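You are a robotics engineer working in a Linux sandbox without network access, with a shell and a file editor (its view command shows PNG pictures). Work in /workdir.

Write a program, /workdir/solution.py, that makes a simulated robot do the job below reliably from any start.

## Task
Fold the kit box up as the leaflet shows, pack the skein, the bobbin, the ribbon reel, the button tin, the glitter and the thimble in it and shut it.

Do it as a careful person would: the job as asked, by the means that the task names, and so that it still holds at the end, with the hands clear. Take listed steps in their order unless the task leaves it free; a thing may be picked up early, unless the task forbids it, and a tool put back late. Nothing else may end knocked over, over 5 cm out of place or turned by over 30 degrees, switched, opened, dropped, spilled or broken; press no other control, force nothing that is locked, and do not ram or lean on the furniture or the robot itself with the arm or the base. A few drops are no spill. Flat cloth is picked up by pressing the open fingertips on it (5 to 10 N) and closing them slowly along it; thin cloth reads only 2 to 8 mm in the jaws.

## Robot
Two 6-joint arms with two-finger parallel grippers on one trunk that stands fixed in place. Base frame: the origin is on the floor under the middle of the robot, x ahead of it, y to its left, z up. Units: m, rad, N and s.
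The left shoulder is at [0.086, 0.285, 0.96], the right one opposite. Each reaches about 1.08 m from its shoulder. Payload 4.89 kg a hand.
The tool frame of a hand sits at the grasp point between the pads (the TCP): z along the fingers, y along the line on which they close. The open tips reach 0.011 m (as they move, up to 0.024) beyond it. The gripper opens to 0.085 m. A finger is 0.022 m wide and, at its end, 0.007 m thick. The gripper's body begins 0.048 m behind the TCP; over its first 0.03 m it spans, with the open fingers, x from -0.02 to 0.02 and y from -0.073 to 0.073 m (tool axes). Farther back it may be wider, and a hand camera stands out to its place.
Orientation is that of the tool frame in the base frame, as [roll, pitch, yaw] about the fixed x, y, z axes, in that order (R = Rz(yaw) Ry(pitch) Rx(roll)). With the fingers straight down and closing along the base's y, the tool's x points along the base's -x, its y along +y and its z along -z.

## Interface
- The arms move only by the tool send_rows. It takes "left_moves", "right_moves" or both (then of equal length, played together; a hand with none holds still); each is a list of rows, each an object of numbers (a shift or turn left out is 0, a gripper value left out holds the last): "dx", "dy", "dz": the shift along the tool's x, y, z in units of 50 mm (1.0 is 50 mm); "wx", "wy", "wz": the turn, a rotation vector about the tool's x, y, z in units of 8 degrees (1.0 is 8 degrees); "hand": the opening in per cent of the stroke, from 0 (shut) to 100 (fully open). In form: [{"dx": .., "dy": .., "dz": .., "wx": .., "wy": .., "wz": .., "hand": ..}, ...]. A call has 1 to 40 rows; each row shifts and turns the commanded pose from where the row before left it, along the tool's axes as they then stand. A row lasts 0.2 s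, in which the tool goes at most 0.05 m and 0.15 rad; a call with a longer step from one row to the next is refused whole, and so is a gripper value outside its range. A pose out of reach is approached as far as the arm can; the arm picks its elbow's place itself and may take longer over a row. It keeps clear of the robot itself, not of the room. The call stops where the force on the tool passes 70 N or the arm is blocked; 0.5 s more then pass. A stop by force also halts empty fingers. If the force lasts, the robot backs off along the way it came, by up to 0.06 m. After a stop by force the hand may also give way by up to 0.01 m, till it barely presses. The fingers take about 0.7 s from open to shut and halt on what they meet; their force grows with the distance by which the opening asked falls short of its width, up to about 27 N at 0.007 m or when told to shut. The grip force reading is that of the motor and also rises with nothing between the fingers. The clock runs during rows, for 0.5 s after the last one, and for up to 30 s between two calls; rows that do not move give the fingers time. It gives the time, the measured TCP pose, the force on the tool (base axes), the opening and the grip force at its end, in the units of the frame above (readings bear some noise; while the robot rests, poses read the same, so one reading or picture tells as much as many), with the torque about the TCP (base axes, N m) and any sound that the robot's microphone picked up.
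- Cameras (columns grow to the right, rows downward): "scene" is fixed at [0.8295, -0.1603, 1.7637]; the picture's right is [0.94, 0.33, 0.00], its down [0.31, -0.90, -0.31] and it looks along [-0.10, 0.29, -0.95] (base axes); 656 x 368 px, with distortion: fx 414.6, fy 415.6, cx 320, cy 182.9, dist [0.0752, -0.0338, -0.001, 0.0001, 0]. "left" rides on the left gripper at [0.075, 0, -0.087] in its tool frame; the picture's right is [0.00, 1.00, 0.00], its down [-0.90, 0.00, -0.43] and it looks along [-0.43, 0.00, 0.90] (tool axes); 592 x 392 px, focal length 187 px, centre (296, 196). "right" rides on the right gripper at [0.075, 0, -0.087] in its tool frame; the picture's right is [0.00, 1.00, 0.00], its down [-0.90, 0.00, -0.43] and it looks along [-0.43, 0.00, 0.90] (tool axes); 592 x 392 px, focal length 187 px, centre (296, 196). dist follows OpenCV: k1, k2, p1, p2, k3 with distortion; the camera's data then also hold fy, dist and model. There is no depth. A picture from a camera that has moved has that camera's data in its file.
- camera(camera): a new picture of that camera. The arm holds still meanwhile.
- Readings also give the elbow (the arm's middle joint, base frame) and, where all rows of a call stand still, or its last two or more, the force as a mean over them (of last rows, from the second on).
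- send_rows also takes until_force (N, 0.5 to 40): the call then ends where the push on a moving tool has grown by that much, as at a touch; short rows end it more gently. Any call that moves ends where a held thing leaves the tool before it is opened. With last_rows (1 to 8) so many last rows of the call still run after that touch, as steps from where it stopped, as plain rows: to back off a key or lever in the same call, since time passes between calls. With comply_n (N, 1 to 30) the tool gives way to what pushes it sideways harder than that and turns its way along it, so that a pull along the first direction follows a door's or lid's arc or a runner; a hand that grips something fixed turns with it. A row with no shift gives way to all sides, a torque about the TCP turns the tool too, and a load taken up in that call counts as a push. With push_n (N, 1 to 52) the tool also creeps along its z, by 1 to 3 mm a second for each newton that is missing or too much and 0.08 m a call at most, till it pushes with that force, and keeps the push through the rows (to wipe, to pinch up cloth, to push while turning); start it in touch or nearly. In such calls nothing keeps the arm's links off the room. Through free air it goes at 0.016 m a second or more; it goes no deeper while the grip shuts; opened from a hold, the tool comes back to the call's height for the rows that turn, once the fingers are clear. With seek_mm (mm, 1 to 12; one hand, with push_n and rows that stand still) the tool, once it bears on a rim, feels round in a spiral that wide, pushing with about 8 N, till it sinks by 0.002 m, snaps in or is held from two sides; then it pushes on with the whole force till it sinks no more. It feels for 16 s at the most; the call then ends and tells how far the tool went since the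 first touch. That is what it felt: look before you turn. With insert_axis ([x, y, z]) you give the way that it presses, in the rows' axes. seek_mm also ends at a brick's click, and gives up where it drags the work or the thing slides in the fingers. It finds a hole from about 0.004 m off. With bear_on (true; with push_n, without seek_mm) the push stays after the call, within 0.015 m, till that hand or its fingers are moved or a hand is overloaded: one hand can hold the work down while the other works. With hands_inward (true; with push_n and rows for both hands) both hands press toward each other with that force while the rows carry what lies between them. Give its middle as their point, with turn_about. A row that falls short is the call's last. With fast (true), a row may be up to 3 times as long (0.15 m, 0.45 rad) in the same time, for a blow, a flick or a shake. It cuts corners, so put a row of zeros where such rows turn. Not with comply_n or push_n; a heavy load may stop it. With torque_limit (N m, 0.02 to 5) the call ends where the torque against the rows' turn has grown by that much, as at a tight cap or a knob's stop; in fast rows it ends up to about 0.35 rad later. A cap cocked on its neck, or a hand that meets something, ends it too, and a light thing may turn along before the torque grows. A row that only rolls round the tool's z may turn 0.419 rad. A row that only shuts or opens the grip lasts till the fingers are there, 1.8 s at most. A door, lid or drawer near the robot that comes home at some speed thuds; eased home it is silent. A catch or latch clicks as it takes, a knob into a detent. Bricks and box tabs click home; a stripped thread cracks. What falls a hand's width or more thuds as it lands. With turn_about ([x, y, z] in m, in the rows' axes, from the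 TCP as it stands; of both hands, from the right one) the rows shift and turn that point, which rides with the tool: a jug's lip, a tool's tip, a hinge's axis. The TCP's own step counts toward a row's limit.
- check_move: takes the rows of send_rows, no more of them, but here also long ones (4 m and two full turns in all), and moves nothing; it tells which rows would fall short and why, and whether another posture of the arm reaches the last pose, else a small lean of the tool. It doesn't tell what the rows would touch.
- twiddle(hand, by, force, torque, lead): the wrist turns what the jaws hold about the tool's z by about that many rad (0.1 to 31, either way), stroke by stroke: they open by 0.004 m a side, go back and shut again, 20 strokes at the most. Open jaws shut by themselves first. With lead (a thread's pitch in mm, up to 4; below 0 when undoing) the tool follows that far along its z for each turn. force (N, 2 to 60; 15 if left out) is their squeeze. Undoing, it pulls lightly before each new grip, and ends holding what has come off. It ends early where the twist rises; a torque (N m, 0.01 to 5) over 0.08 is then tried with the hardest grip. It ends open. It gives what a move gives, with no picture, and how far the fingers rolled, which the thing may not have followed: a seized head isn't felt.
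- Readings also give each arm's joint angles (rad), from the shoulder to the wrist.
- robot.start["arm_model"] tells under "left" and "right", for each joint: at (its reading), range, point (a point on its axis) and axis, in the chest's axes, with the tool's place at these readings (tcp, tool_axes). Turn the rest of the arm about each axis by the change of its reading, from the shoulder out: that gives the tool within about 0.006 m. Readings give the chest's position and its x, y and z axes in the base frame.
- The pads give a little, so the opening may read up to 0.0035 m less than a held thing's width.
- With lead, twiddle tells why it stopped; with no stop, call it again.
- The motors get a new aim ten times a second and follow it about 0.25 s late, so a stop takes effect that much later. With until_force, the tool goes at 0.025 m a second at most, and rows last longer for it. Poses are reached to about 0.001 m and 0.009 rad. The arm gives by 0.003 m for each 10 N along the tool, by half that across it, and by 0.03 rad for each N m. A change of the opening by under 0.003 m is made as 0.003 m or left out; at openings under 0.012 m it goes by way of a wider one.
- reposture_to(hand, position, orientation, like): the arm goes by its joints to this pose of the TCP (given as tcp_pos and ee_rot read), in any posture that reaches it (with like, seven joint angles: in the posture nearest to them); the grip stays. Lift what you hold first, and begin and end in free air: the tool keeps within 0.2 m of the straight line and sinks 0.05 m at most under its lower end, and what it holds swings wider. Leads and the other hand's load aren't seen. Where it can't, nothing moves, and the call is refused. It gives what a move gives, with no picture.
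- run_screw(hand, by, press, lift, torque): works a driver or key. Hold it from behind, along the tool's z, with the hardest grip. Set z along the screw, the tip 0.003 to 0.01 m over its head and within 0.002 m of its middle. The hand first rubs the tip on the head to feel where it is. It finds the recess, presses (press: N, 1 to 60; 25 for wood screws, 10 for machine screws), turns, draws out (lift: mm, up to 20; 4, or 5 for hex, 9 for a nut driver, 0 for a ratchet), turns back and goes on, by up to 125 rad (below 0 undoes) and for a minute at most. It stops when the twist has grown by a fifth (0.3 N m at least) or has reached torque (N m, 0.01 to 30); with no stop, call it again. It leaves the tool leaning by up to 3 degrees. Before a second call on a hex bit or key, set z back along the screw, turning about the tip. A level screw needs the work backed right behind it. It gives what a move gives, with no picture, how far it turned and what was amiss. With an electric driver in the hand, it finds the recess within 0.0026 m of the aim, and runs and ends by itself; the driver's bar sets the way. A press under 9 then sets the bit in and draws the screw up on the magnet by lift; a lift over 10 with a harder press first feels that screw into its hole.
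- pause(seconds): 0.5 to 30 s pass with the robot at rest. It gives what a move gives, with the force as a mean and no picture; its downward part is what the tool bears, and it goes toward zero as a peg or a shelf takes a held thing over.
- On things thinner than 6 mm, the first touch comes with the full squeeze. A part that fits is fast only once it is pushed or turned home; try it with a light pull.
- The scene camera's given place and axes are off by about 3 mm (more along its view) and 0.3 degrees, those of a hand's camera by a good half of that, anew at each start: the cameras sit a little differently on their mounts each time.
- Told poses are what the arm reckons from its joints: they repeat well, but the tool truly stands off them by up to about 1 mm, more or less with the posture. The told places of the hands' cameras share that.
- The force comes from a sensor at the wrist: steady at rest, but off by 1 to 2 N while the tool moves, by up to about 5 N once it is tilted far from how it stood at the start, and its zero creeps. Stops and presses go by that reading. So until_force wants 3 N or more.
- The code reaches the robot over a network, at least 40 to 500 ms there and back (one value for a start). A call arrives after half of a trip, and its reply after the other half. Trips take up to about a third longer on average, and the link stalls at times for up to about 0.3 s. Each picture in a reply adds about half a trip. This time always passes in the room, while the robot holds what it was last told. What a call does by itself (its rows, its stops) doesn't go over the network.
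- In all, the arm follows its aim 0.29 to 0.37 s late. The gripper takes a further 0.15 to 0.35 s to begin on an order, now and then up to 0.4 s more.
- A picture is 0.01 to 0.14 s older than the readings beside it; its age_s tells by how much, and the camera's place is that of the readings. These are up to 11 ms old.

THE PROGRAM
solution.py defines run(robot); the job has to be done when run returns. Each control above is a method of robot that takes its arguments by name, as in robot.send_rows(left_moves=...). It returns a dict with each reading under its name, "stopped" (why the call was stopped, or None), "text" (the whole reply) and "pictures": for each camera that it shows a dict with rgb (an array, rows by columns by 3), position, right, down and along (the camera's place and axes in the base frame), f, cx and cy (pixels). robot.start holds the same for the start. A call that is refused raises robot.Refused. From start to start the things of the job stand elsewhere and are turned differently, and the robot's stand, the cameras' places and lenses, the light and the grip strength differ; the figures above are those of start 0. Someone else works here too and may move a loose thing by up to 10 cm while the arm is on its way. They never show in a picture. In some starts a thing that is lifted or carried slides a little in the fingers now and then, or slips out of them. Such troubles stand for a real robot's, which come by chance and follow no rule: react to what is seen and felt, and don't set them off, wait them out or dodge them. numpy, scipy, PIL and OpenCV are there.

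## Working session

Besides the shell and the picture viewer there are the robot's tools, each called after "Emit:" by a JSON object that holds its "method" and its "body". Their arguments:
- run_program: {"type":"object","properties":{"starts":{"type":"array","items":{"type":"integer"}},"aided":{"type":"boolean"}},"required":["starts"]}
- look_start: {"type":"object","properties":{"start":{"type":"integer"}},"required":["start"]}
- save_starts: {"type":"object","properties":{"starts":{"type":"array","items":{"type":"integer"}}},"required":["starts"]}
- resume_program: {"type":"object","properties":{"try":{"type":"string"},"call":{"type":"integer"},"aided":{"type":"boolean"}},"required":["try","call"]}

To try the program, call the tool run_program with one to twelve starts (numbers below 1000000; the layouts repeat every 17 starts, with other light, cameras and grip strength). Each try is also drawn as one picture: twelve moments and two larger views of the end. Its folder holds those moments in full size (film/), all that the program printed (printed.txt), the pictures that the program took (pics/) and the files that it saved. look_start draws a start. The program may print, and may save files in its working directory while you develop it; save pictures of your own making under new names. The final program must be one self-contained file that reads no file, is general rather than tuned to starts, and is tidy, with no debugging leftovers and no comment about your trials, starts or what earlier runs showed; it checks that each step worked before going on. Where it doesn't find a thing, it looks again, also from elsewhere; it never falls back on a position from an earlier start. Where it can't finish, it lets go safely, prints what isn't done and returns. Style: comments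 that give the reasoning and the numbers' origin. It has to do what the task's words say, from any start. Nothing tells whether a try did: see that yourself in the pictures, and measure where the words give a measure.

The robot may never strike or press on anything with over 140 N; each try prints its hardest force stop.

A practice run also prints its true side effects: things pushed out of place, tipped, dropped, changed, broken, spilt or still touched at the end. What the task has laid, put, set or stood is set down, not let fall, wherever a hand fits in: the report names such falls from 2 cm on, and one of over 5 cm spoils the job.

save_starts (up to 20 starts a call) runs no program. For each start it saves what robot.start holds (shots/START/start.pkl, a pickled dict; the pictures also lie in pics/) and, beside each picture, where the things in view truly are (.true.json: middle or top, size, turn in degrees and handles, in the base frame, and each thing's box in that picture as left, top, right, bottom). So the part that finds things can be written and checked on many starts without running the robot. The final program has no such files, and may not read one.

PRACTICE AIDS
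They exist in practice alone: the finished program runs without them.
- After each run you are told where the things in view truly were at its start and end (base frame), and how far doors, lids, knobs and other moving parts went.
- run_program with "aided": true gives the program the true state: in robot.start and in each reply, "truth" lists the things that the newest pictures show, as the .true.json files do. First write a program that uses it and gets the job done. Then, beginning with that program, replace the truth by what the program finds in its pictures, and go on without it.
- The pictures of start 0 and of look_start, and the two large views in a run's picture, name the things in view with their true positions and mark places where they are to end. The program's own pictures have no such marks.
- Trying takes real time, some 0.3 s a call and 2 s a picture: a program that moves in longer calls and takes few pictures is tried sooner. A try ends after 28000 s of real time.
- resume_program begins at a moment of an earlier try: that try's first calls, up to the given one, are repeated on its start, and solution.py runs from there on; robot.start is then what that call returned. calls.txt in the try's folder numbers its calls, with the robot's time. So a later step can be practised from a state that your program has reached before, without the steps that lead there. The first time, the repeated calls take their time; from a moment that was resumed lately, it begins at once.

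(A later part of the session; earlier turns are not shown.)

```bash
cd /workdir; cat src/e_see.py src/f_room.py src/g_things.py
```

```text
# ---------------------------------------------------------------------------------------------
# Pictures
# ---------------------------------------------------------------------------------------------

class Picture:
    """One picture, without lens distortion and colour cast, and what the arms hide of it."""

    def __init__(self, shot, camera, arms, mounts):
        self.camera, self.mounts = camera, mounts
        self.focal = vec(shot['f'], shot.get('fy', shot['f']))
        self.centre = vec(shot['cx'], shot['cy']) - 0.5     # pixels are counted at their middles
        axes = np.column_stack([shot['right'], shot['down'], shot['along']])
        self.told = frame(1000 * vec(*shot['position']), Rotation.from_matrix(axes).as_matrix())
        rgb = np.asarray(shot['rgb'], np.float32)
        clear = np.ones(rgb.shape[:2], np.float32)
        if shot.get('dist') is not None:
            lens = np.array([[self.focal[0], 0, self.centre[0]], [0, self.focal[1], self.centre[1]],
                             [0, 0, 1]])
            rgb, clear = (cv2.undistort(image, lens, vec(*shot['dist'])) for image in (rgb, clear))
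        self.clear = ((clear > 0.99) & ~self.hidden_by(arms, clear.shape)).astype(np.float32)
        # Table, walls and leaflet are all nearly white, and fill most of the bright part.
        pixels = rgb[::4, ::4].reshape(-1, 3)
        pale = pixels[(pixels.min(1) > 0.6 * pixels.max(1)) & (pixels.max(1) < 250)]
        pale = pale[pale.sum(1) >= np.median(pale.sum(1))] if len(pale) > 50 else np.ones((1, 3))
        white = np.median(pale, axis=0)
        self.rgb = (rgb * white.mean() / white).astype(np.float32)
        # The card's red: above 0.4 in light and shade alike, and under 0.2 for all around it.
        red, green, _ = cv2.split(cv2.GaussianBlur(self.rgb, (0, 0), 0.6))
        self.excess = red - green
        self.redness = self.excess / (red + green + 20)

    @property
    def pose(self):
        """The camera's pose, corrected by what is known of how it sits on its mount."""
        mount = self.mounts[self.camera]
        return self.told @ frame(mount[:3], Rotation.from_rotvec(mount[3:], degrees=True).as_matrix())

    def hidden_by(self, arms, shape):
        columns, rows = np.meshgrid(np.arange(1.5, shape[1], 4), np.arange(1.5, shape[0], 4))
        rays = self.rays(np.stack([columns, rows], -1)).astype(np.float32)
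        hidden = np.zeros(rows.shape, np.float32)
        for spheres in arms:
            for centre, radius in zip(spheres[0] - self.pose[:3, 3], RADII):
                if norm(centre) > radius + 15:      # nearer ones are the camera's own housing
                    hidden[rays @ centre > math.sqrt(centre @ centre - radius ** 2)] = 1
        return cv2.resize(hidden, shape[::-1]) > 0.1

    def rays(self, pixels):
        flat = (pixels - self.centre) / self.focal
        rays = np.concatenate([flat, np.ones_like(flat[..., :1])], -1) @ self.pose[:3, :3].T
        return rays / norm(rays)[..., None]

    def project(self, points):
        """Pixels of points; those behind the camera land far outside the picture."""
        local = carry(invert(self.pose), points)
        pixels = local[..., :2] / np.maximum(local[..., 2:], 1) * self.focal + self.centre
        return np.where(local[..., 2:] > 1, pixels.clip(-9999, 9999), -9999)

    def on_level(self, pixels, height):
        """The points at a height that these pixels show."""
        rays, eye = self.rays(pixels), self.pose[:3, 3]
        return eye + rays * ((height - eye[2]) / np.minimum(rays[..., 2], -1e-3))[..., None]


def sample(image, pixels):
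    """Values of an image at (rows, columns, 2) pixels; zero outside it."""
    return cv2.remap(image, pixels.astype(np.float32), None, cv2.INTER_LINEAR)


def grid(pose, xs, ys):
    """Points (rows along y, columns along x) in the x-y plane of a pose."""
    x, y = np.meshgrid(xs, ys)
    return carry(pose, np.stack([x, y, 0 * x], -1))


# ---------------------------------------------------------------------------------------------
# Finding the box
# ---------------------------------------------------------------------------------------------

def edge_points(outline):
    """Points 4 apart on an outline, away from its corners, and the outward normal at each."""
    points, normals = [], []
    sense = np.sign(cv2.contourArea(outline.astype(np.float32), oriented=True))
    for a, b in zip(outline, np.roll(outline, -1, axis=0)):
        length = norm(b - a)
        if length > 12:
            along = (b - a) / length
            for distance in span(4, length - 4, 4):
                points.append(a + distance * along)
                normals.append(sense * vec(along[1], -along[0]))
    return np.array(points), np.array(normals)


def panel_map():
    """The flat blank at 2 pixels a mm, each panel filled with its number (from 1)."""
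    image = np.zeros((600, 1100), np.uint8)
    for number, (_, _, _, outline) in enumerate(PANELS.values(), 1):
        corners = np.round(16 * (2 * (outline - MAP_CORNER) - 0.5)).astype(np.int32)
        cv2.fillPoly(image, [corners], number, shift=4)
    return image


MAP_CORNER = vec(-350, -150)
PANEL_MAP = panel_map()
EDGES = {name: edge_points(panel[3]) for name, panel in PANELS.items()}
POSE = ('x', 'y', 'z', 'yaw')


def lineage(name):
    return [name] + lineage(PANELS[name][0]) if name else []


def cast(frames, eye, rays):
    """What rays from `eye` meet of the box: the number of the panel whose face they meet (0 for
    none, -1 for a cut edge of the card), and how far away."""
    met, depth = np.zeros(len(rays), int), np.full(len(rays), np.inf)
    for number, pose in enumerate(frames.values(), 1):
        start, along = carry(invert(pose), eye), rays @ pose[:3, :3]
        heights = vec(CARD, CARD / 2, 0) if start[2] > CARD / 2 else vec(0, CARD / 2, CARD)
        far = (heights[:, None] - start[2]) / np.where(along[:, 2] == 0, 1e-9, along[:, 2])
        cell = (2 * (start[:2] + far[..., None] * along[:, :2] - MAP_CORNER)).clip(0, (1099, 599))
        cell = cell.astype(int)
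        inside = (PANEL_MAP[cell[..., 1], cell[..., 0]] == number) & (far > 0)
        far = np.where(inside, far, np.inf).min(0)
        nearer = far < depth
        met[nearer], depth[nearer] = np.where(inside[0], number, -1)[nearer], far[nearer]
    return met, depth


def visible_edges(box, picture, names):
    """The points on these panels' edges where a picture should step from red to not red:
    their panels, places, pixels and the outward normals in the picture."""
    frames, eye = box.panel_frames(), picture.pose[:3, 3]
    order, parts = list(PANELS), []
    for name in names:
        points, normals = EDGES[name]
        face = CARD if carry(invert(frames[name]), eye)[2] > CARD / 2 else 0
        trio = np.stack([points, points + normals, points + normals[:, ::-1] * (1, -1)])
        parts.append((np.full(len(points), order.index(name) + 1),
                      carry(frames[name], np.insert(trio, 2, face, axis=2))))
    numbers, places = np.concatenate([p[0] for p in parts]), np.hstack([p[1] for p in parts])
    pixels, outward, along = picture.project(places)
    normals = (along - pixels)[:, ::-1] * (1, -1)
    normals *= (np.sign(dot(normals, outward - pixels)) / np.maximum(norm(normals), 1e-9))[:, None]
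    near = pixels[:, None] + vec(-3, 0, 3)[:, None] * normals[:, None]
    keep = sample(picture.clear, near).min(1) > 0.9
    numbers, places, pixels, normals = numbers[keep], places[0][keep], pixels[keep], normals[keep]
    probes = np.vstack([pixels + offset * normals for offset in (-3, -1, 0.7, 1.8)])
    met = cast(frames, eye, picture.rays(probes))[0].reshape(4, -1)
    keep = (met[0] == numbers) & (met[1] == numbers) & (met[2] <= 0) & (met[3] <= 0)
    return numbers[keep], places[keep], pixels[keep], normals[keep]


def red_steps(picture, pixels, normals, search):
    """How far along each normal the nearest step from red to not red lies; NaN if not within
    `search` pixels.  The step is placed by red minus green, which blur does not shift."""
    if not len(pixels):
        return np.zeros(0)
    offsets = np.arange(-search - 2.5, search + 2.6, 0.5)
    lines = pixels[:, None] + offsets[:, None] * normals[:, None]
    excess, redness = sample(picture.excess, lines), sample(picture.redness, lines)
    fall = excess[:, 2:-6] + excess[:, 3:-5] - excess[:, 5:-3] - excess[:, 6:-2]
    before, peak, after = fall[:, :-2], fall[:, 1:-1], fall[:, 2:]
    inside = np.maximum(redness[:, :-10], redness[:, 1:-9])
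    outside = np.minimum(redness[:, 7:-3], redness[:, 10:])
    found = ((peak >= before) & (peak > after) & (inside > 0.25) & (outside < 0.7 * inside)
             & (peak > 0.3 * excess[:, 1:-9]) & (sample(picture.clear, lines)[:, 10:] > 0.5))
    at = offsets[5:-5] + 0.25 * (after - before) / np.maximum(2 * peak - before - after, 1e-6)
    nearest = np.where(found, np.abs(at), np.inf).argmin(1)
    rows = np.arange(len(at))
    return np.where(found[rows, nearest], at[rows, nearest], np.nan)


def edge_tally(box, pictures, names):
    """How many edge points of these panels the pictures bear out, and how many they should."""
    misses = np.concatenate([red_steps(picture, *visible_edges(box, picture, names)[2:], 2)
                             for picture in pictures])
    return np.nansum(np.exp(-(misses / 1.5) ** 2)), len(misses)


def fit_box(box, pictures, doubt, names=PANELS, searches=(8, 4, 2, 2), mounts=None):
    """Move and bend a copy of `box` till the edges of the named panels lie on those seen.

    `doubt` holds the standard error of each part of the pose and each angle that may change;
    `mounts`, that of a camera's six mount errors if they are to be found as well.  Returns the
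    box and the standard errors that are left.
    """
    box, keys = copy.deepcopy(box), list(doubt)
    cameras = sorted({picture.camera for picture in pictures}) if mounts is not None else []
    prior = 1 / np.concatenate([list(doubt.values()), *[mounts] * len(cameras)]) ** 2
    total, radian = np.zeros(len(prior)), math.radians(1)
    for search in searches:
        frames, slopes, misses = box.panel_frames(), [], []
        for picture in pictures:
            numbers, places, pixels, normals = visible_edges(box, picture, names)
            miss = red_steps(picture, pixels, normals, search)
            # `pull` is the change of the miss for a shift of the point, first in the camera's axes.
            local = carry(invert(picture.pose), places)
            pull = normals * picture.focal / local[:, 2:]
            pull = np.column_stack([pull, -dot(pull, local[:, :2]) / local[:, 2]])
            by_mount = -np.hstack([pull, radian * np.cross(local, pull)])
            pull = pull @ picture.pose[:3, :3].T
            slope = dict(zip(POSE, [*pull.T, radian * np.cross(places - box.origin, pull)[:, 2]]))
            for name in set(keys) & set(PANELS):
                _, crease, out, _ = PANELS[name]
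                axis = frames[name][:3, :3] @ vec(out[1], -out[0], 0)
                moves = np.array([False] + [name in lineage(other) for other in PANELS])[numbers]
                lever = places - carry(frames[name], crease)
                slope[name] = moves * radian * (np.cross(lever, pull) @ axis)
            slopes.append(np.column_stack([slope[key] for key in keys] + [
                by_mount * (camera == picture.camera) for camera in cameras]))
            misses.append(miss)
        slopes, misses = np.vstack(slopes), np.concatenate(misses)
        slopes, misses = slopes[np.isfinite(misses)], misses[np.isfinite(misses)]
        # Least squares that lets go of wrong matches step by step.  Neighbouring points err
        # alike, so each one counts as if it were good to 1.5 pixels only.
        change = np.zeros(len(prior))
        for width in np.geomspace(search, 0.7, 8):
            weights = (1 + ((misses - slopes @ change) / width) ** 2) ** -2 / 1.5 ** 2
            information = slopes.T * weights @ slopes + np.diag(prior)
            change = np.linalg.solve(information, slopes.T @ (weights * misses) - prior * total)
        total += change
        for key, amount in zip(keys, change):
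            if key in PANELS:
                box.angle[key] += amount
            elif key == 'yaw':
                box.yaw += amount
            else:
                box.origin[POSE.index(key)] += amount
        for camera, amount in zip(cameras, change[len(keys):].reshape(-1, 6)):
            pictures[0].mounts[camera] += amount
    return box, dict(zip(keys, np.sqrt(np.diag(np.linalg.inv(information)))))


def red_map(pictures, points):
    """Seen from above: 1 where these points show red, -1 where they do not, 0 where unseen."""
    votes = seen = 0
    for picture in pictures:
        pixels = picture.project(points)
        clear = sample(picture.clear, pixels)
        votes = votes + clear * np.clip((sample(picture.redness, pixels) - 0.25) / 0.1, -1, 1)
        seen = seen + clear
    return (votes / np.maximum(seen, 1)).astype(np.float32)


def search_box(box, pictures, yaws, middle, far):
    """The box where its outline from above best covers red and is ringed by not red, among these
    yaws and within `far` of `middle`."""
    cell, half = 4, 95      # the blank reaches 355 from the floor's middle, and the ring 20 more
    offsets = np.arange(-far // cell - half, far // cell + half + 1) * cell
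    seen = red_map(pictures, grid(frame(vec(*middle[:2], box.origin[2])), offsets, offsets))
    best = (-np.inf, None)
    for yaw in yaws:
        trial = box.bent({})
        trial.origin, trial.yaw = vec(0, 0, 0), yaw
        shape = np.zeros((2 * half + 1,) * 2, np.float32)
        for corners in trial.corners().values():
            cv2.fillPoly(shape, [np.round(8 * (corners[:, :2] / cell + half)).astype(np.int32)], 1,
                         shift=3)
        scores = cv2.matchTemplate(seen, 2 * shape - cv2.dilate(shape, np.ones((11, 11))),
                                   cv2.TM_CCORR)
        _, score, _, (column, row) = cv2.minMaxLoc(scores)
        if score > best[0]:
            trial.origin = vec(*middle[:2] + offsets[[column + half, row + half]], box.origin[2])
            best = score, trial
    return best[1]


def locate(box, pictures, changed=()):
    """Fit a box that may have slid a little, and whose `changed` panels may stand at any angle.
    Returns it, and whether the pictures bear it out well enough to work by."""
    pose = dict(x=10, y=10, yaw=4)
    known = [name for name in PANELS if not set(lineage(name)) & set(changed)]
    box = fit_box(box, pictures, pose, known, (10, 5, 3))[0]
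    for name in changed:
        def merit(angle):
            borne, expected = edge_tally(box.bent({name: angle}), pictures, [name])
            return borne - 0.3 * expected - abs(angle - box.angle[name]) / 100
        box.angle[name] = max(span(-60 if 'ear' in name else 0, 135, 3), key=merit)
    doubt = {name: 6 if name in changed else 2.5 for name in PANELS
             if name in changed or box.angle[name]}
    box, left = fit_box(box, pictures, {**pose, **doubt}, searches=(3, 2, 2))
    tallies = [edge_tally(box, pictures, names) for names in [PANELS, *([name] for name in changed)]]
    sure = (all(borne > max(0.45 * expected, 5) for borne, expected in tallies)
            and max(left['x'], left['y'], 3 * left['yaw'], *(left[name] / 3 for name in changed)) < 1)
    return box, sure


# ---------------------------------------------------------------------------------------------
# Finding the table and the leaflet
# ---------------------------------------------------------------------------------------------

def best_place(score, middle, yaw, far, wide):
    """The level frame that scores best within `far` of `middle` and `wide` of `yaw`, on ever finer
    grids.  score(origins, axes, step) rates many origins for one turn."""
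    step = 18
    while step > 1:
        offsets = span(-far, far, step)
        origins = grid(frame(middle), offsets, offsets).reshape(-1, 3)
        best = -np.inf
        for angle in yaw + span(-wide, wide, step / 4):
            scores = score(origins, turn(UP, angle), step)
            if scores.max() > best:
                best, found = scores.max(), (origins[scores.argmax()], angle)
        (middle, yaw), far, wide, step = found, 2 * step, step / 2, step / 2
    return level(middle, yaw), best


def mean_seen(pictures, values):
    """For each row, the mean over its points of what the pictures that show them give.
    values(picture) returns them, and how clear the view of each is."""
    pairs = [values(picture) for picture in pictures]
    total = sum(value * clear for value, clear in pairs)
    return (total / np.maximum(sum(clear for _, clear in pairs), 1)).mean(1)


def find_table(pictures, box):
    """The table's near right corner, from the fall in brightness over its near and right edge.
    The blank lies roughly along the table with its lid toward the robot."""
    edge = np.array([(x, 0, 0, 0, 1, 0) for x in span(20, 700, 40)]
                    + [(0, y, 0, 1, 0, 0) for y in span(20, 660, 40)])
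    # The brightest channel makes the red card as bright as the table.
    light = {picture: np.log(picture.rgb.max(2) + 15) for picture in pictures}

    def score(origins, axes, step):
        def fall(picture):
            inner, outer = (picture.project(origins[:, None] + (edge[:, :3] + way * edge[:, 3:])
                                            @ axes.T) for way in vec(1, -1) * max(step, 4))
            value = sample(light[picture], inner) - sample(light[picture], outer)
            return value.clip(-0.6, 0.6), sample(picture.clear, inner) * sample(picture.clear, outer)
        return mean_seen(pictures, fall)

    return best_place(score, carry(box.frame, (-400, -200, 0)), box.yaw, 330, 45)[0]


# The middles of the leaflet's eleven drawings, and bare paper between and around them: x along the
# foot from its middle, y up the board.
DRAWINGS = [(-153, 219), (-53, 225), (49, 224), (148, 224), (-152, 140), (-51, 141), (50, 140),
            (152, 137), (-152, 51), (-25, 51), (128, 46)]
BARE_PAPER = [(-103, 200), (-2, 200), (99, 200), (-205, 180), (205, 180), (-100, 100), (0, 100),
              (100, 100), (-92, 20), (62, 50), (195, 50), (-205, 90), (0, 280), (-150, 275)]


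def find_leaflet(pictures, box):
    """The leaflet's frame, from the pattern of its red drawings; None if that is not seen."""
    points = np.insert(np.array(DRAWINGS + BARE_PAPER, float), 2, 0, axis=1)
    points = points @ turn((1, 0, 0), 90 - LEAFLET_LEAN).T
    sign = np.repeat([1, -1], [len(DRAWINGS), len(BARE_PAPER)])
    ink = {}
    for picture in pictures:
        # Blurred by about 14 on the board, a drawing is reddest at its middle.
        blur = 14 * picture.focal[0] / max(norm(picture.pose[:3, 3] - box.origin), 350)
        red = np.clip((picture.redness - 0.06) / 0.08, 0, 1) * picture.clear
        ink[picture] = (2 * cv2.GaussianBlur(red, (0, 0), blur)
                        / np.maximum(cv2.GaussianBlur(picture.clear, (0, 0), blur), 0.1) - 1)

    def score(origins, axes, step):
        def match(picture):
            pixels = picture.project(origins[:, None] + points @ axes.T)
            return sign * sample(ink[picture], pixels), sample(picture.clear, pixels)
        return mean_seen(pictures, match)

    leaflet, match = best_place(score, box.origin, 0, 560, 180)
    return leaflet if match > 0.55 else None


# ---------------------------------------------------------------------------------------------
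# The six things
# ---------------------------------------------------------------------------------------------

# Length, width and height of each, in the order of packing; all but the skein are round.
SIZES = {'skein': (81, 35, 32), 'bobbin': (28, 28, 27), 'ribbon reel': (46, 46, 19),
         'button tin': (42, 42, 21), 'glitter': (32, 32, 24), 'thimble': (20, 20, 22)}


class Thing:
    """One of the six things: the point that it stands on, and the way its length points."""

    def __init__(self, name, foot, yaw=0):
        self.name, self.foot, self.yaw = name, vec(*foot), yaw
        self.length, self.width, self.height = SIZES[name]
        self.packed = False

    def solid(self):
        return Solid(level(self.foot + UP * self.height / 2, self.yaw),
                     ((self.length - self.width) / 2, 0, self.height / 2), self.width / 2)
```

```bash
cd /workdir; cat src/h_plan.py src/i_look.py src/j_fold.py
```

```text
# ---------------------------------------------------------------------------------------------
# Choosing how to do a step
# ---------------------------------------------------------------------------------------------

CAMERA = vec(75, 0, -87)    # where a hand's camera sits, in the tool frame
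# Standard errors of a camera's place and turn on its mount, from the robot's description.
MOUNT_DOUBT = vec(2, 2, 3, 0.25, 0.25, 0.25)


class Stand:
    """A place for the hand that does not act: in the air, or pressing down with a force."""

    def __init__(self, cost, pose, force=0):
        self.cost, self.pose, self.force = cost, pose, force
        self.above = shifted(pose, 70 * UP) if force else pose


class Job:
    """The robot, what it knows of the room, and the means to plan a step."""

    def __init__(self, robot):
        self.room = Room()
        self.hands = RealHands(robot, self.room)
        self.mounts = {camera: np.zeros(6) for camera in (LEFT, RIGHT, 'scene')}

    @property
    def box(self):
        return self.room.box

    def pictures_in(self, reply):
        arms = [Posture(side, self.hands.measured(side)).spheres(self.hands.width(side))
                for side in OTHER]
        return [Picture(shot, camera, arms, self.mounts) for camera, shot in reply['pictures'].items()]

    def picture(self, camera):
        pictures = self.pictures_in(self.hands.call('camera', camera=camera))
        return next(picture for picture in pictures if picture.camera == camera)

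    def twin(self, sides=OTHER):
        """A copy to rehearse with, that has these hands only."""
        twin = copy.copy(self)
        twin.room = copy.copy(self.room)
        twin.room.box, twin.room.things = self.box.bent({}), dict(self.room.things)
        twin.hands = Hands(twin.room, {side: self.hands.pose[side] for side in sides},
                           {side: self.hands.opening[side] for side in sides})
        return twin

    def rehearse(self, script, arguments, sides=OTHER):
        """Play a script on the model.  Returns the hands that played it, or None if it fails."""
        trial = self.twin(sides)
        try:
            script(trial, *arguments)
        except NoWay:
            return None
        return trial.hands

    def plan(self, script, variants, stands=None, shapes=None):
        """The cheapest way to do a step: (cost, arguments, rehearsal, stand), or None.

        `variants` are (cost, arguments) for the script.  With `stands`, the first argument is the
        one hand that the script moves, and stands(side) lists places for the other; `shapes` are
        then the states of the box that it must keep clear of.
        """
        def risk(gap, spare):
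            # Gaps under 25 and joints near their stops cost extra, on the scale of the variants.
            return np.where((gap < 0) | (spare < 1), np.inf,
                            (np.clip(25 - gap, 0, 25) / 8) ** 2 + 2 * np.clip(2 - spare, 0, 1))

        best, rated = (np.inf,), {}
        for cost, arguments in sorted(variants, key=lambda variant: variant[0]):
            if cost >= best[0]:
                break
            trial = self.rehearse(script, arguments, arguments[:1] if stands else OTHER)
            if trial is None:
                continue
            cost += risk(trial.least, trial.spare) + sum(
                self.effort(side, Posture(side, pose))[0] for side, (pose, _) in trial.first.items())
            if not stands:
                best = min(best, (cost, arguments, trial, None), key=lambda way: way[0])
                continue
            other = OTHER[arguments[0]]
            if other not in rated:
                places = stands(other)
                posture = Posture(other, [[stand.above, stand.pose] for stand in places])
                spheres = posture.spheres(0)
                gaps = np.minimum(self.room.gap(spheres, True, shapes), own_gap(spheres))
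                costs = [stand.cost for stand in places] + self.effort(other, posture)[::2] + risk(
                    gaps.reshape(-1, 2).min(1), posture.spare.reshape(-1, 2).min(1))
                rated[other] = [(costs[i], places[i], spheres[2 * i:2 * i + 2]) for i in costs.argsort()]
            swept = np.concatenate(trial.swept)
            for more, stand, spheres in rated[other]:
                if cost + more >= best[0]:
                    break
                # A few poses of the acting hand rule out most places quickly.
                if cost + more + risk(gap_between(swept[::10], spheres[1]).min(), 2) < best[0]:
                    gap = min(gap_between(swept, spheres[1]).min(), gap_between(swept[0], spheres[0]))
                    best = min(best, (cost + more + risk(gap, 2), arguments, trial, stand),
                               key=lambda way: way[0])
        return best if best[0] < np.inf else None

    def parking(self, side):
        """Places in the air for an idle hand: where it is, or high up on its own side."""
        here, outward = self.hands.pose[side], 1 if side == LEFT else -1
        stands = [Stand(0, here)] if self.room.gap(self.hands.spheres(side))[0] > 25 else []
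        for x, y in itertools.product((300, 450, 600), (100, 250, 400, 550)):
            place = vec(x, outward * y, self.room.top + 340)
            posture = Posture(side, frame(place, tool(180)))
            pose = posture.rolled_to(Posture(side, here).joints[:, 5].clip(-2.5, 2.5))[0]
            stands.append(Stand(1, pose))
        return stands

    def effort(self, side, posture):
        """A small cost for the way from where an arm is to each pose of a posture."""
        here = self.hands.pose[side]
        roll = posture.joints[:, 5] - Posture(side, here).joints[:, 5]
        return np.abs(roll) / 8 + norm(posture.poses[:, :3, 3] - here[:3, 3]) / 1000

    def begin(self, way):
        """Bring both hands to where a planned step starts."""
        _, arguments, trial, stand = way
        goals = dict(trial.first)
        if stand is not None:
            other = OTHER[arguments[0]]
            goals[other] = stand.above, 0 if stand.force else self.hands.opening[other]
        self.hands.travel(goals)

    def view(self, target, distance, sides=OTHER, cameras=range(0, 360, 45)):
        """A picture of a point from about straight above, by a hand whose camera stands toward
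        one of these azimuths.  It comes in a list, which is empty if no hand gets there."""
        # This line of sight passes through the part of the picture that the fingers leave free.
        spot = CAMERA + distance * vec(-0.1, 0, 1)

        def look_from(job, side, axes):
            job.hands.travel({side: (frame(target - axes @ spot, axes), STROKE)})

        variants = []
        for side, camera, lean in itertools.product(sides, cameras, (0, 15, 30, 45)):
            axes = tool(camera, azimuth(self.hands.home(side)[:3, 3] * (0, 1, 0) - target), lean)
            variants.append((lean / 8, (side, axes)))
        way = self.plan(look_from, variants, self.parking)
        if way is None:
            return []
        self.begin(way)
        return [self.picture(way[1][0])]


# ---------------------------------------------------------------------------------------------
# Looking
# ---------------------------------------------------------------------------------------------

def survey(job):
    """Find the blank, the table and the leaflet, and learn how the cameras sit on their mounts."""
    hands, room = job.hands, job.room
    pictures = job.pictures_in(hands.reply)
    hands.move({side: [shifted(pose, UP * max(5, room.top + 330 - pose[2, 3]))]
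                for side, pose in hands.pose.items()}, step=45)
    box = search_box(Box((0, 0, room.top), 0), pictures, range(-180, 180, 4), vec(600, 100), 560)
    room.box = box = fit_box(box, pictures, dict(x=20, y=20, z=20, yaw=5), mounts=MOUNT_DOUBT)[0]
    room.table = find_table(pictures, box)
    for camera in (0, 90, -90, 180):
        room.leaflet = find_leaflet(pictures, box)
        if room.leaflet is not None:
            break
        pictures += job.view(carry(box.frame, (0, 100, 0)), 430, cameras=[box.yaw + camera])
    else:
        raise Trouble('the leaflet was not found, so the arms cannot keep clear of it')
    # Two pictures with the camera on opposite sides tell its mount's error from the blank's place.
    for side, camera in ((LEFT, -90), (LEFT, 90), (RIGHT, 90), (RIGHT, -90)):
        pictures += job.view(carry(box.frame, (-30, 0, 0)), 260, [side],
                             [box.yaw + camera + more for more in (0, -25, 25)])
    room.box = fit_box(box, pictures, dict(x=5, y=5, z=5, yaw=1), mounts=MOUNT_DOUBT)[0]
    room.top = job.box.origin[2] = feel_top(job)
    for mount in job.mounts.values():
        mount[:] = 0
    room.box = fit_box(job.box, pictures, dict(x=5, y=5, yaw=1), mounts=MOUNT_DOUBT)[0]
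    borne, expected = edge_tally(job.box, pictures, PANELS)
    if borne < 0.5 * expected:
        raise Trouble('the flat blank was not found')
    room.table[2, 3] = room.leaflet[2, 3] = room.top
    return pictures


def feel_top(job):
    """The table's height, from a touch on the blank."""
    def touch(job, side, camera):
        job.hands.travel({side: (job.box.pose(vec(-30, 0, 90), tool(camera)), 0)})
        job.hands.nudge(side, -75 * UP, touch=True)
        job.hands.nudge(side, -25 * UP if job.hands.live else 0, step=2.5, until_force=4, touch=True)

    way = job.plan(touch, [(0, (side, camera)) for side in OTHER for camera in range(0, 360, 90)],
                   job.parking)
    if way is None:
        raise NoWay('the blank is out of reach')
    job.begin(way)
    touch(job, *way[1])
    side = way[1][0]
    if not job.hands.reply['stopped']:
        raise Trouble('the table was not felt where it was seen')
    height = carry(job.hands.measured(side), TIP)[2] - CARD
    job.hands.nudge(side, 90 * UP)
    return height


def look(job, changed=()):
    """Find the box anew, and the angles of the `changed` panels: first from where the hands are,
    then from right above, and at last by a search all round."""
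    pictures = [job.picture(side) for side in OTHER]
    target = np.mean([job.box.corners()[name].mean(0) for name in ('floor', *changed)], axis=0)
    for attempt in range(5):
        box, sure = locate(job.box, pictures, changed)
        if not sure and attempt > 1:
            box = search_box(job.box, pictures, job.box.yaw + span(-60, 60, 3), job.box.origin, 160)
            box, sure = locate(box, pictures, changed)
        if sure:
            job.room.box = box
            return
        if attempt == 1:
            pictures.append(job.picture('scene'))
        cameras = job.box.yaw + 135 * attempt + vec(-45, 0, 45) if attempt else range(0, 360, 45)
        pictures += job.view(target, 260 + 30 * attempt, cameras=cameras)
    raise Trouble('the box was not seen well enough')


# ---------------------------------------------------------------------------------------------
# Folding
# ---------------------------------------------------------------------------------------------

U, V = vec(1, 0, 0), vec(0, 1, 0)
HANDED = {-1: RIGHT, 1: LEFT}


def support(axes, direction):
    """How far the shut tips' end stands out from its middle along a direction."""
    return PAD_X * abs(axes[:, 0] @ direction) + PAD_Y * abs(axes[:, 1] @ direction)


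def pins(job, spots):
    """Stands that pin the card at one of these (cost, u, v).  The shut fingers lean along their
    width, the way in which they are stiff, to make room for the other hand."""
    stands = []
    for (cost, u, v), toward, lean in itertools.product(spots, range(0, 360, 30), (12, 22, 30)):
        for camera in (toward, toward + 180):
            axes = tool(camera, toward, lean)
            pose = job.box.pose(vec(u, v, CARD + support(axes, UP)), axes)
            stands.append(Stand(cost + abs(lean - 22) / 30, pose, 30))
    return lambda side: stands


def pusher(job, out, camera, lean):
    """The poses that put the lower edge of the fingers' flat face at a point, where that face
    looks against `out` and leans sideways only."""
    axes = tool(azimuth(out) + camera, azimuth(out) + 90, lean)
    spot = TIP - PAD_X * cos(camera) * U
    return lambda point: job.box.pose(point + PAD_Y * abs(axes[2, 1]) * UP, axes, spot)


def pry(job, side, at, crease, out, radius, angle):
    """Lift a flat panel by its free edge: the pads slide up to it on the table, press against it
    and take it up with them by friction.  It springs back to about half of `angle`."""
    hands, edge = job.hands, (crease + radius * out) * (1, 1, 0)
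    hands.travel({side: (at(edge + 7 * out + 80 * UP), 0)})
    hands.go(side, at(edge + 7 * out + 6 * UP), touch=True)
    # Aimed 1.5 into the table and 7.5 into the edge, the fingers push on them with 4 and 17 N.
    bite = at(edge - 7.5 * out - 1.5 * UP)
    hands.go(side, *[at(edge + far * out - 1.5 * UP) for far in (6, 2)], bite, step=4, touch=True)
    hands.press(side, -job.box.frame[:3, :3] @ out, 17, 5)
    more = hands.pose[side][:3, 3] - bite[:3, 3]
    hands.go(side, *[shifted(at(swung(crease, out, radius - 7.5, a, -2.5)), more)
                     for a in span(0, angle, 5.5)[1:]], touch=True)
    hands.go(side, at(swung(crease, out, radius + 8, angle + 1, -2)),
             at(swung(crease, out, radius + 10, angle / 2 - 5)), step=20, touch=True)


# Card springs back to 0.58 of the angle that it was held at for some seconds.  For each kind of
# panel: its depth, the angle to hold it at, and the seconds.  Sides and wings then stand square;
# the flap stays at 70, as it must be pushed in from outside when the lid comes down.
BENDS = {'side': (SIDE, 168, 5), 'wing': (FLAP, 160, 4), 'flap': (FLAP, 130, 4)}


def bend(job, side, name, along, camera, lean, more=0):
    """Bend a side, a wing or the flap up, pushing `along` from the middle of its crease."""
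    hands, now = job.hands, job.box.angle[name]
    _, crease, out, _ = PANELS[name]
    crease = crease + along * np.cross(UP, out)
    radius, angle, seconds = BENDS[name.split()[-1]]
    at, grasp = pusher(job, out, camera, lean), radius - 8.5
    how = dict(step=20, touch=True, shapes=[job.box.bent({name: 0})])

    def pushing(a):
        # Up to square the flat face pushes the edge, and from there on the tips push the back.
        point = swung(crease, out, radius, a, -1.5) - 8.5 * UP
        point = point if a < 90 else swung(crease, out, grasp, a, -1.5)
        return at(vec(*point[:2], max(point[2], 4)))

    first = max(20, now - 25)
    behind = swung(crease, out, radius + 10, first) * (1, 1, 0)
    if now < 20:
        pry(job, side, at, crease, out, radius, 50)
    else:
        hands.travel({side: (at(behind + 85 * UP), 0)})
    hands.go(side, at(behind + 4.5 * UP), *map(pushing, span(first, angle + more, 7)), **how)
    hands.wait(seconds)
    clear = swung(crease, out, grasp, 95, -20)
    hands.go(side, *map(pushing, span(angle + more, 105, 15)), at(clear), at(clear + 55 * UP), **how)


def bend_ear(job, side, name, camera, more=0):
    """Sweep an ear round into the box, from outside, where bending the side has left it."""
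    _, crease, out, _ = PANELS[name]
    inward = -np.sign(crease[1]) * V
    crease = vec(crease[0], np.sign(crease[1]) * HALF_V, 9)

    def at(angle, gap=0, rise=0):
        # Leaning a little keeps the wider part of the fingers off the ear's top.
        back = out * sin(angle) - inward * cos(angle)
        axes = tool(camera, azimuth(back), np.interp(angle, (0, 100), (4, 11)))
        point = swung(crease, out, 40, angle, -CARD / 2 - gap - support(axes, back), inward)
        return job.box.pose(point + rise * UP, axes)

    hands, how = job.hands, dict(touch=True, shapes=[job.box.bent({name: 180})])
    hands.travel({side: (at(-48, 8, 75), 0)})
    hands.go(side, at(-48, 8), *map(at, span(-48, 162 + more, 15)), **how)
    hands.wait(3)
    hands.go(side, *map(at, span(162 + more, 72, 20)), at(72, 0, 75), step=25, **how)


def raise_front(job, side, hand):
    """Raise the front wall, and bend the inner wall over till it lies nearly level."""
    hands, at, v = job.hands, pusher(job, U, 180, 0), -hand * 8 * V
    floor, top = vec(HALF_U, 0, CARD / 2) + v, vec(HALF_U, 0, 53) + v
    pry(job, side, at, vec(140, 0, CARD / 2) + v, U, 52, 62)
    track = [vec(202, 0, 4) + v]
    for angle in span(8, 104, 6):
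        point = swung(floor, U, 99 if angle > 20 else 102, angle, -1.5)
        track.append(point - min(14, point[2] - 4) * UP)
    track += [swung(top, UP, 42, angle, -1.5, -U) for angle in span(40, 80, 10)]
    hands.go(side, *map(at, track), step=20, touch=True, shapes=())
    hands.go(side, rolling(job, vec(48, 0, 58) + v, 22), step=10, touch=True, shapes=())


def rolling(job, point, lean):
    """The pose of the hand that rolls the inner wall down, with its fingers' edge at a point."""
    return job.box.pose(point, tool(180, 180, lean), TIP - PAD_X * U)


def roll(job, side, hand):
    """Roll the inner wall down into its slots.  The other hand comes from the right (`hand` -1)
    or the left (1), and holds the wall's top down and in, or the tabs would pass over the slots."""
    hands, other, how = job.hands, OTHER[side], dict(touch=True, shapes=(), close=True)

    def holding(u, z, v=11, camera=50):
        axes = tool(180 + hand * camera, hand * 90, 30)
        return job.box.pose(vec(u, hand * v, z), axes, TIP + hand * 7 * V)

    def down(angle, v):
        point = swung(vec(80.5, -hand * v, 54), -U, 42 + angle / 20, angle, 0.5, -UP)
        return rolling(job, point, 22 + angle / 7)

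    hands.travel({side: (rolling(job, vec(48, -hand * 8, 58), 22), 0),
                  other: (holding(92, 95, 90), 0)}, touch=True, shapes=())
    hands.go(other, holding(92, 70), **how)
    hands.go(other, holding(86, 52), holding(83, 34), step=6, **how)
    hands.go(side, *[down(angle, 8 - angle / 65 * 10) for angle in span(5, 65, 10)], step=10, **how)
    ways = [(68, 14, 80), (73, 17, 78), (77, 19, 77), (81, 21, 76), (84, 22, 75), (87, 22, 74),
            (89, 21, 73), (84, 12, 78)]
    hands.move({side: [rolling(job, vec(u, hand * 4, z), 31) for u, z, _ in ways],
                other: [holding(u, 34) for _, _, u in ways]}, step=3, **how)
    hands.go(other, holding(79, 34, camera=0), **how)
    hands.move({side: [rolling(job, vec(55, hand * 4, 17), 31)], other: [holding(84, 34, camera=0)]},
               step=10, **how)
    hands.go(other, holding(84, 75, camera=0), holding(92, 110, 90, 0), **how)
    hands.go(side, rolling(job, vec(45, hand * 4, 80), 31), **how)


def raise_back(job, side, hand, camera, slant):
    """Raise the back wall, and the lid with it, by a wing.  The hand turns with the wing, from
    leaning back by `slant`.  The wall sinks to about 30 again, but its crease is made."""
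    hands, crease = job.hands, vec(-HALF_U, hand * 87, CARD / 2)

    def at(angle, off=0):
        axes = tool(camera, 0, angle - slant)
        return job.box.pose(swung(crease, -U, 138, angle, 16) - off * axes[:, 2], axes)

    without_wing = [job.box.bent({f'{HANDED[hand]} wing': 0})]
    hands.travel({side: (at(0, 90), 34)})
    hands.go(side, at(0), touch=True, shapes=without_wing)
    hands.grip(side, 0, shapes=without_wing)
    hands.expect_hold(side, 1, 8)
    hands.go(side, *map(at, span(0, 88, 6)), step=25, touch=True, shapes=())
    hands.wait(3)
    hands.go(side, *map(at, span(80, 45, 8)), step=25, touch=True, shapes=())
    hands.grip(side, 42, shapes=())
    hands.go(side, at(45, 85), touch=True, shapes=())


def drag(job, side, goal, hand, along, camera, lean):
    """Take the box by a side that stands, and slide it over the table to the frame `goal`."""
    hands, name = job.hands, f'{HANDED[hand]} side'
    axes = turn(U, hand * (job.box.angle[name] - 90)) @ tool(camera, 0, lean)
    grip = frame(swung(vec(along, hand * HALF_V, CARD / 2), hand * V, 24, job.box.angle[name])
                 - axes @ TIP, axes)
    start, how = job.box.frame, dict(touch=True, shapes=[job.box.bent({name: 0})])
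    hands.travel({side: (shifted(start @ grip, 75 * UP), 34)})
    hands.go(side, start @ grip, **how)
    hands.grip(side, 0, shapes=how['shapes'])
    hands.expect_hold(side, 1, 8)
    far, angle = apart(start, goal)
    hands.go(side, *between(start, goal, math.ceil(max(far / 15, angle / 3, 1))) @ grip,
             touch=True, shapes=())
    job.box.origin, job.box.yaw = goal[:3, 3].copy(), azimuth(goal[:3, 0])
    hands.grip(side, 34, shapes=())
    hands.nudge(side, 75 * UP, touch=True, shapes=[job.box.bent({name: 0})])
```

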